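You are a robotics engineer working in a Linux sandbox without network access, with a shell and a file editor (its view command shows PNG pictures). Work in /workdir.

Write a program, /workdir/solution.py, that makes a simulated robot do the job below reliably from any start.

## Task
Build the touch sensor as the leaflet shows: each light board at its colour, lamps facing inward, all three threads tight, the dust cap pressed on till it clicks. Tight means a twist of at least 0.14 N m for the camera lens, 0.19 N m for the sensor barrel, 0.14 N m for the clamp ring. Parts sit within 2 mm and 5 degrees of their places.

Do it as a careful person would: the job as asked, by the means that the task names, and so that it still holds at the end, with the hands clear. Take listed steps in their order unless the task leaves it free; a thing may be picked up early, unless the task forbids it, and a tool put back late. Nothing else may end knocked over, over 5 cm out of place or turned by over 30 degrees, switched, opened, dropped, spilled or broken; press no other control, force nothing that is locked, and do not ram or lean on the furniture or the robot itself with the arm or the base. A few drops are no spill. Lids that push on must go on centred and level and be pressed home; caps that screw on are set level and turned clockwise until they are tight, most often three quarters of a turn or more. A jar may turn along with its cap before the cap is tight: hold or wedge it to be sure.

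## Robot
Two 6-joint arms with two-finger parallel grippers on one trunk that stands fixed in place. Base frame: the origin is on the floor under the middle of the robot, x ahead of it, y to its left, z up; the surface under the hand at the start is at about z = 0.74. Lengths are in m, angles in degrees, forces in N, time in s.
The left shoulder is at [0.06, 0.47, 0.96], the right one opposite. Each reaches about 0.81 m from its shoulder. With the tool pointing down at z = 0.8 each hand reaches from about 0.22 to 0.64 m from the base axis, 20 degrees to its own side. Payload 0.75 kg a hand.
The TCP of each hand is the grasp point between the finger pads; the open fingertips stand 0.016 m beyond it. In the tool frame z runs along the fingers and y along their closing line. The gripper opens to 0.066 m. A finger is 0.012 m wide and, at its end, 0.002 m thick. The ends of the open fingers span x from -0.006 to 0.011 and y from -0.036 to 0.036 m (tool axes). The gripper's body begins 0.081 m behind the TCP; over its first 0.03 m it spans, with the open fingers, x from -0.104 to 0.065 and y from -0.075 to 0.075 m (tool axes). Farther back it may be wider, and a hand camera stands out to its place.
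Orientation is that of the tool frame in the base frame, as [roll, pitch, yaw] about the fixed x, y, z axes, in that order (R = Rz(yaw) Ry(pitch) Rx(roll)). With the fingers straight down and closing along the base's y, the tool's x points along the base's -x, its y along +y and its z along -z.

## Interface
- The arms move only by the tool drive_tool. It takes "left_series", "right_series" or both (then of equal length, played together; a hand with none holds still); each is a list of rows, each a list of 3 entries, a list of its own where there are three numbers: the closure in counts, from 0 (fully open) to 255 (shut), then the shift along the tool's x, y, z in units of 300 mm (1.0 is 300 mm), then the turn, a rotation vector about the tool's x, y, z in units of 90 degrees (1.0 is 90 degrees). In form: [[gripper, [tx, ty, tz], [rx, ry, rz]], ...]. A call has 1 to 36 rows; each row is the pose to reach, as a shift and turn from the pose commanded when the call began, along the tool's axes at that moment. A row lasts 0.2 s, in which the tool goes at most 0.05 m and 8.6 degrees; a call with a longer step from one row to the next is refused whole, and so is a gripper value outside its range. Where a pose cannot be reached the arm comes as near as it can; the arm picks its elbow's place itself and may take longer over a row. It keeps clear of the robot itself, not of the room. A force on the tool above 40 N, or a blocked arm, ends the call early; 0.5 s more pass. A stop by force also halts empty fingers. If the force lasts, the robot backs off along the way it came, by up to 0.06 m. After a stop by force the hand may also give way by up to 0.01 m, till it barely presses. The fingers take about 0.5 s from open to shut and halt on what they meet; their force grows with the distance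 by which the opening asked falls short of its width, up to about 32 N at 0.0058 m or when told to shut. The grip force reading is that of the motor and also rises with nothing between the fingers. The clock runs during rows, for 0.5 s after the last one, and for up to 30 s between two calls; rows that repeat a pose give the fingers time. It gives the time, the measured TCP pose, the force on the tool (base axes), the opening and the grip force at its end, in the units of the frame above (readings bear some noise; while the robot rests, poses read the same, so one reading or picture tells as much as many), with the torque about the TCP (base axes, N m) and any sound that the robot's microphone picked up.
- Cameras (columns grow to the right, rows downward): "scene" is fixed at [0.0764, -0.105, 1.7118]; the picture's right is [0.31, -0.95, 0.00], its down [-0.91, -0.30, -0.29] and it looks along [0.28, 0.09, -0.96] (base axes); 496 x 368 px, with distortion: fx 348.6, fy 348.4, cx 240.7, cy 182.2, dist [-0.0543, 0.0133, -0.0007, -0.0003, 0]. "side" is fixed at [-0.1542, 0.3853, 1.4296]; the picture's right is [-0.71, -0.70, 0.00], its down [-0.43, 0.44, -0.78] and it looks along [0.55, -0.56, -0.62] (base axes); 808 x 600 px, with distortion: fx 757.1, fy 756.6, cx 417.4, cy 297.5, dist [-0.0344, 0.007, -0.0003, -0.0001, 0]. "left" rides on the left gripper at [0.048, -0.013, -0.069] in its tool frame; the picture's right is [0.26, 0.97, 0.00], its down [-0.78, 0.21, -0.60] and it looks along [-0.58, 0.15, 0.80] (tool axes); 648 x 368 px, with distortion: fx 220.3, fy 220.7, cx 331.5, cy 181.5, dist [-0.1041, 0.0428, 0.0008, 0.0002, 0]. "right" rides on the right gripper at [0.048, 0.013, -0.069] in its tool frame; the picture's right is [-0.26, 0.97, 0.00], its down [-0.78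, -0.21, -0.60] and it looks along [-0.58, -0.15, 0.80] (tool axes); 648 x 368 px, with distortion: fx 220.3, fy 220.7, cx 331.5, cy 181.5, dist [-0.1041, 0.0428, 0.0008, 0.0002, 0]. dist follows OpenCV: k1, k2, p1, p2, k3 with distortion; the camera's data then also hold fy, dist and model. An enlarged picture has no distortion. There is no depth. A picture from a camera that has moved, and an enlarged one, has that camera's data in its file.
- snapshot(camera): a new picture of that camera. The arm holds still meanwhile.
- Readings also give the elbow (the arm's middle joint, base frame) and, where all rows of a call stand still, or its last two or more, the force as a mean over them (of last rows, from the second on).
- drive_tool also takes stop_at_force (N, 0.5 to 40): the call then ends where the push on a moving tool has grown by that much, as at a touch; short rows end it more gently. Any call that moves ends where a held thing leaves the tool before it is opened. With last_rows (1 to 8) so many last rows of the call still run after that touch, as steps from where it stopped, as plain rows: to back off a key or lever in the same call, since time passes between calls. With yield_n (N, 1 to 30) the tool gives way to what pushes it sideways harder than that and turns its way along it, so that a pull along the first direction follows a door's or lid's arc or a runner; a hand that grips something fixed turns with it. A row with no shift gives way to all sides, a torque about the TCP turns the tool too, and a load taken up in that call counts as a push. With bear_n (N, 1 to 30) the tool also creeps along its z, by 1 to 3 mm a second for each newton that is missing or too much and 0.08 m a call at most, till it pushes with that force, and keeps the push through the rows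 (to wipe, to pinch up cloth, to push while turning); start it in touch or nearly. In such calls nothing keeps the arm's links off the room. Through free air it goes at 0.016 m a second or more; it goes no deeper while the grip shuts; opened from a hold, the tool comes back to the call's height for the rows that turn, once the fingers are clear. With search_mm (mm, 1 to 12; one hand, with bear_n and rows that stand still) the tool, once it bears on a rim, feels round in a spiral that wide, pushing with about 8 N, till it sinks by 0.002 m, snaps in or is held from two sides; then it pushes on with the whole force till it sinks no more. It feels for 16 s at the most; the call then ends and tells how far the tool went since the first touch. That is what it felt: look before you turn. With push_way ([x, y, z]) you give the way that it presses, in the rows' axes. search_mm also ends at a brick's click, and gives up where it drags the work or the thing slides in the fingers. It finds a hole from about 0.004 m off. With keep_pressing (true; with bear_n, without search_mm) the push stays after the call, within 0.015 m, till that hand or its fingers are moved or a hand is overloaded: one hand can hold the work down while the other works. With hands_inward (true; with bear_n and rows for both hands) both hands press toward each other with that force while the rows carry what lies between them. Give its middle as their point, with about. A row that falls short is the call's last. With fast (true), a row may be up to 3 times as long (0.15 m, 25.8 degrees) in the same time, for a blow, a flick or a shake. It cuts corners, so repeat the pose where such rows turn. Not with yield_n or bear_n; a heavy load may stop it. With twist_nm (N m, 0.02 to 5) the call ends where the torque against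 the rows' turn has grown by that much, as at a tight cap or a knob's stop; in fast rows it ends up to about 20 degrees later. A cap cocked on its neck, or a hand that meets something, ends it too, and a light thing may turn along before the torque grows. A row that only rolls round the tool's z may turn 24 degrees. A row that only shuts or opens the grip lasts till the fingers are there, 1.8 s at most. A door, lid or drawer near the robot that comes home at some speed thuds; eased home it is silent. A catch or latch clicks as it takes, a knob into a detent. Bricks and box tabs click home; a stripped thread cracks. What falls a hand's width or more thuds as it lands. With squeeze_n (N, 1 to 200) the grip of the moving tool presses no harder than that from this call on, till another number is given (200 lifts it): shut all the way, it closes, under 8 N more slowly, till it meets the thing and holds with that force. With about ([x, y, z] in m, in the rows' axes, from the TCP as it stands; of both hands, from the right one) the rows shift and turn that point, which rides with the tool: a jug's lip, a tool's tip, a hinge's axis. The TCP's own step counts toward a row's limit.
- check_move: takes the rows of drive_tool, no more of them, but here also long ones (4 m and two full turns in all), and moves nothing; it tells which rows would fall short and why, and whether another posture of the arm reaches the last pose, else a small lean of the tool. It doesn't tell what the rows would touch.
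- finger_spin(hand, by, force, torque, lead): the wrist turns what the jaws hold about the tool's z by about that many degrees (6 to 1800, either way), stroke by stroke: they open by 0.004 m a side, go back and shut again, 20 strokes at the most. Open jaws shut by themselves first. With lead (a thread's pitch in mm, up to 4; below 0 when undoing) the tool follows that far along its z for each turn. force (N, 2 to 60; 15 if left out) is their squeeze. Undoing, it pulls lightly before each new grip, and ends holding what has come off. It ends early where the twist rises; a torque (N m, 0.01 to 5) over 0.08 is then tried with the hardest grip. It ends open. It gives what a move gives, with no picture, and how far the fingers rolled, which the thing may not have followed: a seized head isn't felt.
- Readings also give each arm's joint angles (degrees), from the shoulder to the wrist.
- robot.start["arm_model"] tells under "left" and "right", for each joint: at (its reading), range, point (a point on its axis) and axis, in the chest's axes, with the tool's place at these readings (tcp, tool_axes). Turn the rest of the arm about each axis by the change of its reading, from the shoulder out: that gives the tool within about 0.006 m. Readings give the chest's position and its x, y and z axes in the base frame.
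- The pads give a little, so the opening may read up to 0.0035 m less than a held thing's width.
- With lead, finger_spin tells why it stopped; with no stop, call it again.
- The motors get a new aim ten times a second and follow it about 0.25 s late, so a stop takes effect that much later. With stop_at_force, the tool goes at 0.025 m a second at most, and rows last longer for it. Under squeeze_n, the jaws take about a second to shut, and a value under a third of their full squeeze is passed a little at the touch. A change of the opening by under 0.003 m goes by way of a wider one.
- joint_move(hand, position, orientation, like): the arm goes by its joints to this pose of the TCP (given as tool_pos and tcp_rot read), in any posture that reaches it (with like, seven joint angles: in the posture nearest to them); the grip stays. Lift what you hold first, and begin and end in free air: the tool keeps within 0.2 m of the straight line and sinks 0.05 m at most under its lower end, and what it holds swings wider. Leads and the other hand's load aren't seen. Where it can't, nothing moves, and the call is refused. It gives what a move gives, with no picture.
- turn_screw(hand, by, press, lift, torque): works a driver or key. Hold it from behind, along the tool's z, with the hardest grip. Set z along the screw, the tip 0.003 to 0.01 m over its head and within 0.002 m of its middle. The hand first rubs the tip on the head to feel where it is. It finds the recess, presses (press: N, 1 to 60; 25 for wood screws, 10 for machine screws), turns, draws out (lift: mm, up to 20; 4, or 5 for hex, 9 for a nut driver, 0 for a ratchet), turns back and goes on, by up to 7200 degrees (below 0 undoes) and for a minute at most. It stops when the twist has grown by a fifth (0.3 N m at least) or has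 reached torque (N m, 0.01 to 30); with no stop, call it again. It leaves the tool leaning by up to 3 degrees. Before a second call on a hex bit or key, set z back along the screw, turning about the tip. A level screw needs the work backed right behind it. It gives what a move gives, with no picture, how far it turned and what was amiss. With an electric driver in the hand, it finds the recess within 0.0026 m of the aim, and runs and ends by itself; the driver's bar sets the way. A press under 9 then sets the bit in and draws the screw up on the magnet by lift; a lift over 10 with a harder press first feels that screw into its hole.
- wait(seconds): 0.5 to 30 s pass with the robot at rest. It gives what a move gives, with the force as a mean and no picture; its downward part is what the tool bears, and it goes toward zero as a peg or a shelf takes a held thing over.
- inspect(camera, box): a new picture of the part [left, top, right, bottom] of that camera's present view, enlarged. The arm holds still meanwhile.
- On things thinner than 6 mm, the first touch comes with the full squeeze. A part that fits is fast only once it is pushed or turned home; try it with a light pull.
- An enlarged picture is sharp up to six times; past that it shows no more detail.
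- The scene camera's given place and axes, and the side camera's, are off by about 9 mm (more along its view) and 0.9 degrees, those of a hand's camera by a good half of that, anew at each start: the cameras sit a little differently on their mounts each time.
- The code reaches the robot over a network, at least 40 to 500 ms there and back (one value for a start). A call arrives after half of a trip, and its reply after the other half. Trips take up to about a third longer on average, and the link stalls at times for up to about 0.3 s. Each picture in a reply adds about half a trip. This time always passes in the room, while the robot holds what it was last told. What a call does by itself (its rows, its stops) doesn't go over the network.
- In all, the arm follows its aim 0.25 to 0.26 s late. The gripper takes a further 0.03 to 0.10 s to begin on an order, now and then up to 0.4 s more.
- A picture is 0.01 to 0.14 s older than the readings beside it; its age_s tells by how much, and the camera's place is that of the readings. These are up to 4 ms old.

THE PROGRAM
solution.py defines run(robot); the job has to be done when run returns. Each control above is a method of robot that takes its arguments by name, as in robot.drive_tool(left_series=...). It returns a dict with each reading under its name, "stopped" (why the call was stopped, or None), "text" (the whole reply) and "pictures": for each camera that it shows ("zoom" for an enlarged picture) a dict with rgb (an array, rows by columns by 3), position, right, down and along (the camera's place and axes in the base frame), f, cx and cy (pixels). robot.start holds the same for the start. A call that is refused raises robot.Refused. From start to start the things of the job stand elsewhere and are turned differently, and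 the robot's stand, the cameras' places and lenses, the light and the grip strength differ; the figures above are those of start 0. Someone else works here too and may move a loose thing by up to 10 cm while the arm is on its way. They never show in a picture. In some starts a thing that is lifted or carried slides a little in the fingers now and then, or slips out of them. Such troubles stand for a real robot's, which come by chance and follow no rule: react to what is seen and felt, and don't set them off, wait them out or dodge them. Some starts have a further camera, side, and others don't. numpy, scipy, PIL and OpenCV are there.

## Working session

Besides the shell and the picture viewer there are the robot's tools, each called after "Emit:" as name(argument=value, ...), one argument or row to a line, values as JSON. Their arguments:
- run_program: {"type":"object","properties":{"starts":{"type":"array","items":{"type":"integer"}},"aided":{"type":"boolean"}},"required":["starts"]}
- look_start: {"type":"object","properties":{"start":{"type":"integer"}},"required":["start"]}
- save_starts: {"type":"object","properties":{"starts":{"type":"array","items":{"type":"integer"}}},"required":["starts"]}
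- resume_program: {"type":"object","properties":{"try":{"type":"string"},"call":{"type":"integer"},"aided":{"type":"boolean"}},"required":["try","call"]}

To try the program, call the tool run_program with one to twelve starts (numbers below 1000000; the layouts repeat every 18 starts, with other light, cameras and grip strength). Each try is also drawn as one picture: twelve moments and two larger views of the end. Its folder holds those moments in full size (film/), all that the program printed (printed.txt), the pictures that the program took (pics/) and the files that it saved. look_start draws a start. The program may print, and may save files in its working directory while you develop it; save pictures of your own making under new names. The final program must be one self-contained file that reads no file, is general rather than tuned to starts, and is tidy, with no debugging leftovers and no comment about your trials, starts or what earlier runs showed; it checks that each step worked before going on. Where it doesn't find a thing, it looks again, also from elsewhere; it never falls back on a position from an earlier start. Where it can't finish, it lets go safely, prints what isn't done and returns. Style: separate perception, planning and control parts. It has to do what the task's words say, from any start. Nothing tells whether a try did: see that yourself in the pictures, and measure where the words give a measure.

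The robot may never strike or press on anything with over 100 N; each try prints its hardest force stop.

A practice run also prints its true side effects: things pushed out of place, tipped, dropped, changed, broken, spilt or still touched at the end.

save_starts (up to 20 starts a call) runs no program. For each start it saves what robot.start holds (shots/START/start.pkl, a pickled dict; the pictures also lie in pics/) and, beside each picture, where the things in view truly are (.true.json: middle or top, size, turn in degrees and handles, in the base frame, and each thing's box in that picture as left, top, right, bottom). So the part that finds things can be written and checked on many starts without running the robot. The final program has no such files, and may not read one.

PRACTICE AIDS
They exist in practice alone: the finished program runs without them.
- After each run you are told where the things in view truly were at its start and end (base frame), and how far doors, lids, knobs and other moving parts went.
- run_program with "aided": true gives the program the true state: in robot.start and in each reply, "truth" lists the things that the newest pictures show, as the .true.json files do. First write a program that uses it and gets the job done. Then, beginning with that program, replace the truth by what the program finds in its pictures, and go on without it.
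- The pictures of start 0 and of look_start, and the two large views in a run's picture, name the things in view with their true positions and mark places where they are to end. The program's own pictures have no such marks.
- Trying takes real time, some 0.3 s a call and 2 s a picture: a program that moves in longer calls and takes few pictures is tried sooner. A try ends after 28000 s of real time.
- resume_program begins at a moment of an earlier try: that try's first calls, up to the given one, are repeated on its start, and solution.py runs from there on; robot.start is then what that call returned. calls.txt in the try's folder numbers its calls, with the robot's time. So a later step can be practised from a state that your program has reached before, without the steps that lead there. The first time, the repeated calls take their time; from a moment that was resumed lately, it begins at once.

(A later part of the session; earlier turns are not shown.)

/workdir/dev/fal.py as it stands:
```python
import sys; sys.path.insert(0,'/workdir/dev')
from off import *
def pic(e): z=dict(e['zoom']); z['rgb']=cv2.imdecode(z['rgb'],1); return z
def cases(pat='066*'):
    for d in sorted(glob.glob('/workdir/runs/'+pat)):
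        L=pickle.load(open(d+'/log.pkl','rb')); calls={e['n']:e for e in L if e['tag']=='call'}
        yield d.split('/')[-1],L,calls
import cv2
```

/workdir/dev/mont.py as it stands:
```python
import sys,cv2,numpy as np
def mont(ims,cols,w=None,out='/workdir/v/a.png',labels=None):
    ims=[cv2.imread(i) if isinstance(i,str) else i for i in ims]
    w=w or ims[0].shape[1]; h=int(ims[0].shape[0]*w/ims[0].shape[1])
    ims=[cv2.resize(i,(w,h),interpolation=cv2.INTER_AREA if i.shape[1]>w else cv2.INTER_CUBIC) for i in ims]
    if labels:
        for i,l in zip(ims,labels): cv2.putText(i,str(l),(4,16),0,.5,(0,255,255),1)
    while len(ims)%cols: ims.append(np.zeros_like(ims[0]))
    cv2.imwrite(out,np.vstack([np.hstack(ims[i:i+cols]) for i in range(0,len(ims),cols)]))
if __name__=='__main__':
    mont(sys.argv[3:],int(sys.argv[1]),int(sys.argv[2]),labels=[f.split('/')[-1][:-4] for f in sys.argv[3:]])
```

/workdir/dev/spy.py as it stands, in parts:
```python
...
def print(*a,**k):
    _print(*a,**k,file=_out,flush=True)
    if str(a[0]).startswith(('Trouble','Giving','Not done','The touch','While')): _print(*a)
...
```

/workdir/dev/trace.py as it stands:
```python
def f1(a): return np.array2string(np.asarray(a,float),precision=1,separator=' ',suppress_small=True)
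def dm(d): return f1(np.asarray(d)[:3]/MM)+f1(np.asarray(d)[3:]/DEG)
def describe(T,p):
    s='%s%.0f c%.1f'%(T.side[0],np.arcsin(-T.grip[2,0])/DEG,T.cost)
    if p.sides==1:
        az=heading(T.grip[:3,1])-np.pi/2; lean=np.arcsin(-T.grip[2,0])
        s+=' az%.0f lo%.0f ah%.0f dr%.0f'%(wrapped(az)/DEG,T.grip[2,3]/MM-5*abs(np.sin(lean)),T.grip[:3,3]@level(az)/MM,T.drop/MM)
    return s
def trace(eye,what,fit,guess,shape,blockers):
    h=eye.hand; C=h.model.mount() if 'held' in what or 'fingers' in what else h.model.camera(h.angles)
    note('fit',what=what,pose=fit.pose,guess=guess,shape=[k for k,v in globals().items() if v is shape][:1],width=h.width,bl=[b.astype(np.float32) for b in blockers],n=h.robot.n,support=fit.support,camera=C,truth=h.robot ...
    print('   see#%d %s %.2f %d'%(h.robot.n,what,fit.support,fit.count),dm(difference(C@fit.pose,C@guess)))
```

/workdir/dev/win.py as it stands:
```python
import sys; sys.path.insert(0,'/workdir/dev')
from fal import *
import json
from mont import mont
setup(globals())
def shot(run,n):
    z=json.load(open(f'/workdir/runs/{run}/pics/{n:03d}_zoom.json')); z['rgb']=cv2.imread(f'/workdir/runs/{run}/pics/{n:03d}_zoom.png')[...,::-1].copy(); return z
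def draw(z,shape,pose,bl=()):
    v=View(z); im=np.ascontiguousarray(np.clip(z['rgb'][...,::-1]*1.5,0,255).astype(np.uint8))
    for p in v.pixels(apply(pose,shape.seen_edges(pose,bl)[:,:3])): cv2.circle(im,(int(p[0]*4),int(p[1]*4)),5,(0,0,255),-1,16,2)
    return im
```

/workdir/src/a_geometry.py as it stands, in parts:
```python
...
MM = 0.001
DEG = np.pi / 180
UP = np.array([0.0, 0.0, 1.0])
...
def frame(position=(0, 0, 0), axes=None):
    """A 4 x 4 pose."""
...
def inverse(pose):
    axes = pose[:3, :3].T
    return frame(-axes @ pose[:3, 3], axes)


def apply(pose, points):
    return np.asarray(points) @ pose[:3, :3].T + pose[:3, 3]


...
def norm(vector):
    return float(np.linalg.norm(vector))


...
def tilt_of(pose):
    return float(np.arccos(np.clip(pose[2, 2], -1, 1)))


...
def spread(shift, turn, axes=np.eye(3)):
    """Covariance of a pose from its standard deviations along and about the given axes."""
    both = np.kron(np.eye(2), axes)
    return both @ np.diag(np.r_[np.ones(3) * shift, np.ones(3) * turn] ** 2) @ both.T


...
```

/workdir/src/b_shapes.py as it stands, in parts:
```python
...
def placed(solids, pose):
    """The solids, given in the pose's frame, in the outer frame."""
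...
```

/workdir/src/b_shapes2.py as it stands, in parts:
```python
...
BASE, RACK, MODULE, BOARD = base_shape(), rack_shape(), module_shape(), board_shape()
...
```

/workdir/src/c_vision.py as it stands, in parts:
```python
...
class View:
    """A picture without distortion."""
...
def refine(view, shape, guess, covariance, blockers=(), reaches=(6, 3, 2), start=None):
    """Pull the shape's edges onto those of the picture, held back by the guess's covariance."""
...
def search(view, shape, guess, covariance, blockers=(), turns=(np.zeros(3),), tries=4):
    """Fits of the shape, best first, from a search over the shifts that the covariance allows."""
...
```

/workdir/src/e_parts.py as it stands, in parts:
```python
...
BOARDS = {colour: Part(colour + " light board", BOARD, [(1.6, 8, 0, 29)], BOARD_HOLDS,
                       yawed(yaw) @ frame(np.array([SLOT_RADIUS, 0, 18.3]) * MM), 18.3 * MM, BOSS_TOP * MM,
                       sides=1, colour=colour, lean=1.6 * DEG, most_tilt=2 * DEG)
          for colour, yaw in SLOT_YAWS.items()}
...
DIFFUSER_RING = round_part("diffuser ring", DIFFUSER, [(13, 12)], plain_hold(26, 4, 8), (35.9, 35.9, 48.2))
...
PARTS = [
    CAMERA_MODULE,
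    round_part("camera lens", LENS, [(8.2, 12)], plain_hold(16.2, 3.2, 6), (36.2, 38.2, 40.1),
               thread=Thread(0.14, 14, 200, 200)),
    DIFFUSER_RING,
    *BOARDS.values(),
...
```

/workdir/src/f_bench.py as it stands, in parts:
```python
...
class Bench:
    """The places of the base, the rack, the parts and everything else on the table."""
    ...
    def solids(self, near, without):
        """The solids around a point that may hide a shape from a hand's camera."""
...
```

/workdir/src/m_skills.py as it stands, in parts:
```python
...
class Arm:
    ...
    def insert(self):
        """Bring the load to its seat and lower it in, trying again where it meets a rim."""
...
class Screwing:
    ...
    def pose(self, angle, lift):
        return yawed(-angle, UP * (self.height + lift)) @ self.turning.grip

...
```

View /workdir/runs/070_start98/film.png

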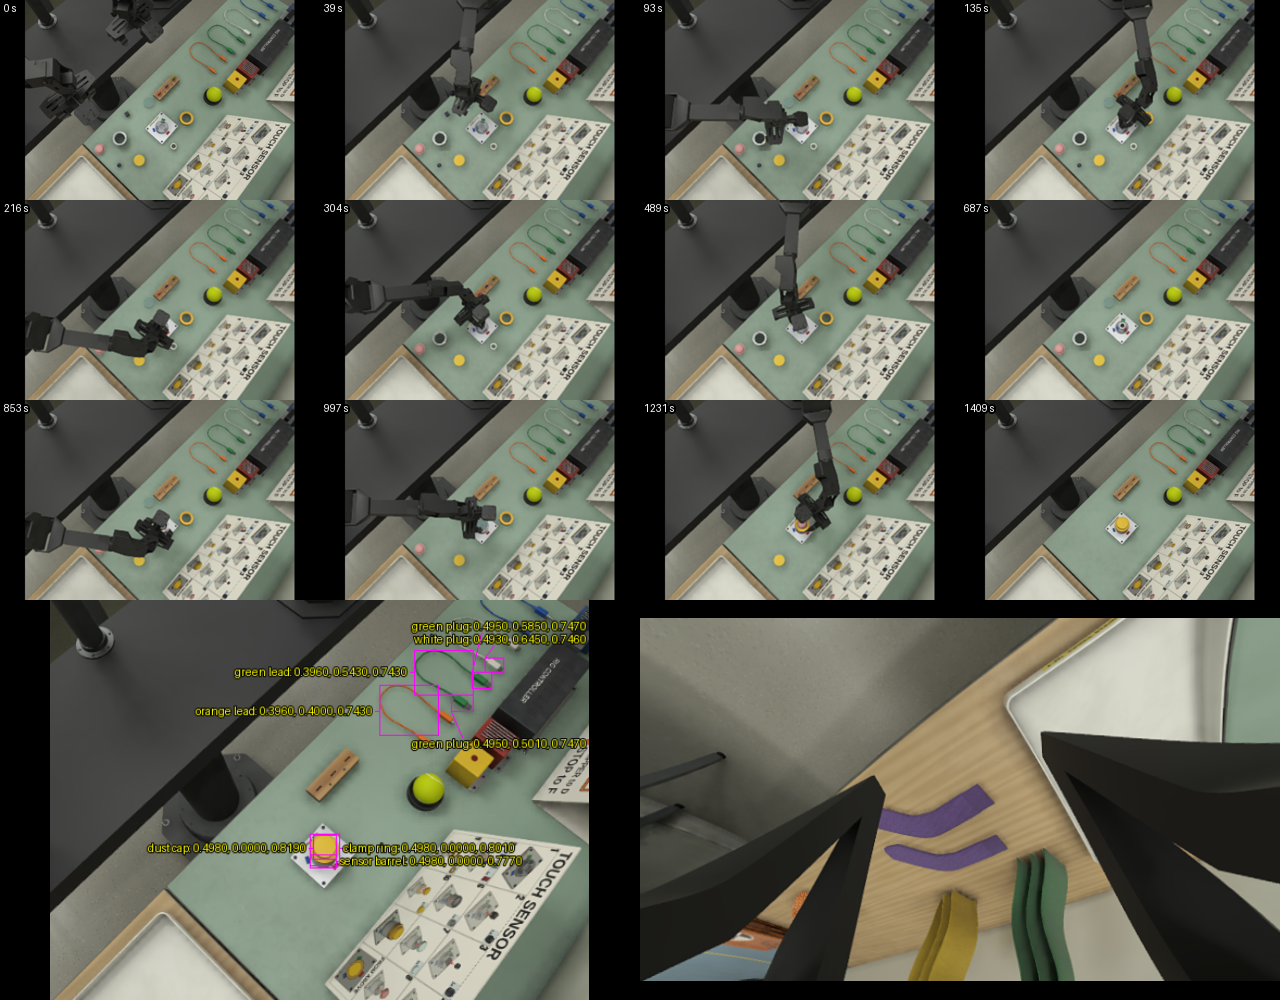

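```bash
cd /workdir; cat > /tmp/r5.py <<'EOF'
import sys; sys.path.insert(0,'/workdir/dev')
exec(open('/workdir/dev/win.py').read())
exec(open('/workdir/dev/trace.py').read())
import os
run='070_start98'; W=frame((.498,0,.74)); B=Bench()
calls=[l.split() for l in open(f'/workdir/runs/{run}/calls.txt') if l[0].isdigit()]
print([ (c[0],c[1]) for c in calls if c[-1]=='inspect' and 500<float(c[1])<1050][::4]) if sys.argv[1]=='0' else None
ns=sorted(int(os.path.basename(f)[:3]) for f in glob.glob(f'/workdir/runs/{run}/pics/*_zoom.png'))
ns=[n for n in ns if 300<n<600 and n-1 in ns]
B.places={p:p.seat for p in PARTS[:3]+list(BOARDS.values())}
bl=lambda T,w: placed(B.solids(np.zeros(3),w),T)
for n in ns[int(sys.argv[1])::2]:
    try:
        vb=View(shot(run,n-1)); v=View(shot(run,n)); g=inverse(vb.pose)@W
        if norm(vb.pose[:3,3]-v.pose[:3,3])>1e-3 or norm(g[:3,3])>0.25: continue
        f=search(vb,BASE,g,spread(.008,.03),bl(g,BASE))[0]; f=refine(vb,BASE,f.pose,spread(.01,.05),bl(f.pose,BASE),(4,3,2))
        if f.support<0.55: continue
        p=DIFFUSER_RING; T=f.pose
        d=search(v,p.shape,T@p.seat,spread(1.5*MM,2*DEG),bl(T,p))[0]
        if d.support>0.45 and d.count>20:
            P=inverse(T)@d.pose; m=apply(P,UP*6*MM)-apply(p.seat,UP*6*MM)
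            print(n,'base %.2f diff %.2f/%d'%(f.support,d.support,d.count),np.round(m/MM,2),'r %.2f tilt %.1f'%(norm(m[:2])/MM,tilt_of(P)/DEG),flush=True)
    except Exception as e: print(n,'err',repr(e)[:60])
EOF
(timeout 90 python3 /tmp/r5.py 0 > /tmp/r5_0.txt 2>&1 & timeout 90 python3 /tmp/r5.py 1 > /tmp/r5_1.txt 2>&1; wait); sort -n /tmp/r5_?.txt
```

```text
[('273', '502.4'), ('281', '510.9'), ('298', '539.8'), ('315', '562.1'), ('321', '576.8'), ('344', '613.3'), ('353', '623.1'), ('377', '662.7'), ('385', '669.5'), ('390', '675.7'), ('394', '677.0'), ('415', '722.5'), ('436', '757.8'), ('537', '964.3'), ('565', '1003.7'), ('575', '1022.0')]
305 base 0.89 diff 0.87/89 [-0.91  2.21 -0.05] r 2.39 tilt 0.2
321 base 0.87 diff 0.91/98 [0.89 1.48 0.12] r 1.72 tilt 0.2
322 base 0.75 diff 0.86/105 [0.76 1.27 0.  ] r 1.48 tilt 0.4
323 base 0.86 diff 0.89/105 [0.84 1.46 0.12] r 1.69 tilt 0.1
361 base 0.87 diff 0.91/100 [ 0.97  1.52 -0.12] r 1.80 tilt 0.2
396 base 0.90 diff 0.86/69 [0.21 1.14 0.54] r 1.16 tilt 0.3
399 base 0.83 diff 0.91/65 [1.06 1.73 0.85] r 2.03 tilt 0.3
430 base 0.91 diff 0.81/68 [1.28 1.17 0.04] r 1.73 tilt 0.2
431 base 0.78 diff 0.91/102 [0.62 0.57 0.1 ] r 0.85 tilt 0.3
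432 base 0.89 diff 0.87/97 [ 1.29  1.13 -0.04] r 1.72 tilt 0.2
435 base 0.83 diff 0.93/101 [1.33 0.95 0.24] r 1.64 tilt 0.1
436 base 0.74 diff 0.89/102 [0.82 1.37 0.55] r 1.60 tilt 0.2
437 base 0.83 diff 0.93/100 [1.31 1.15 0.26] r 1.74 tilt 0.1
439 base 0.83 diff 0.93/60 [1.26 1.17 0.4 ] r 1.72 tilt 0.1
440 base 0.80 diff 0.88/102 [0.79 1.31 0.5 ] r 1.53 tilt 0.2
441 base 0.83 diff 0.94/100 [1.26 1.09 0.29] r 1.67 tilt 0.1
```

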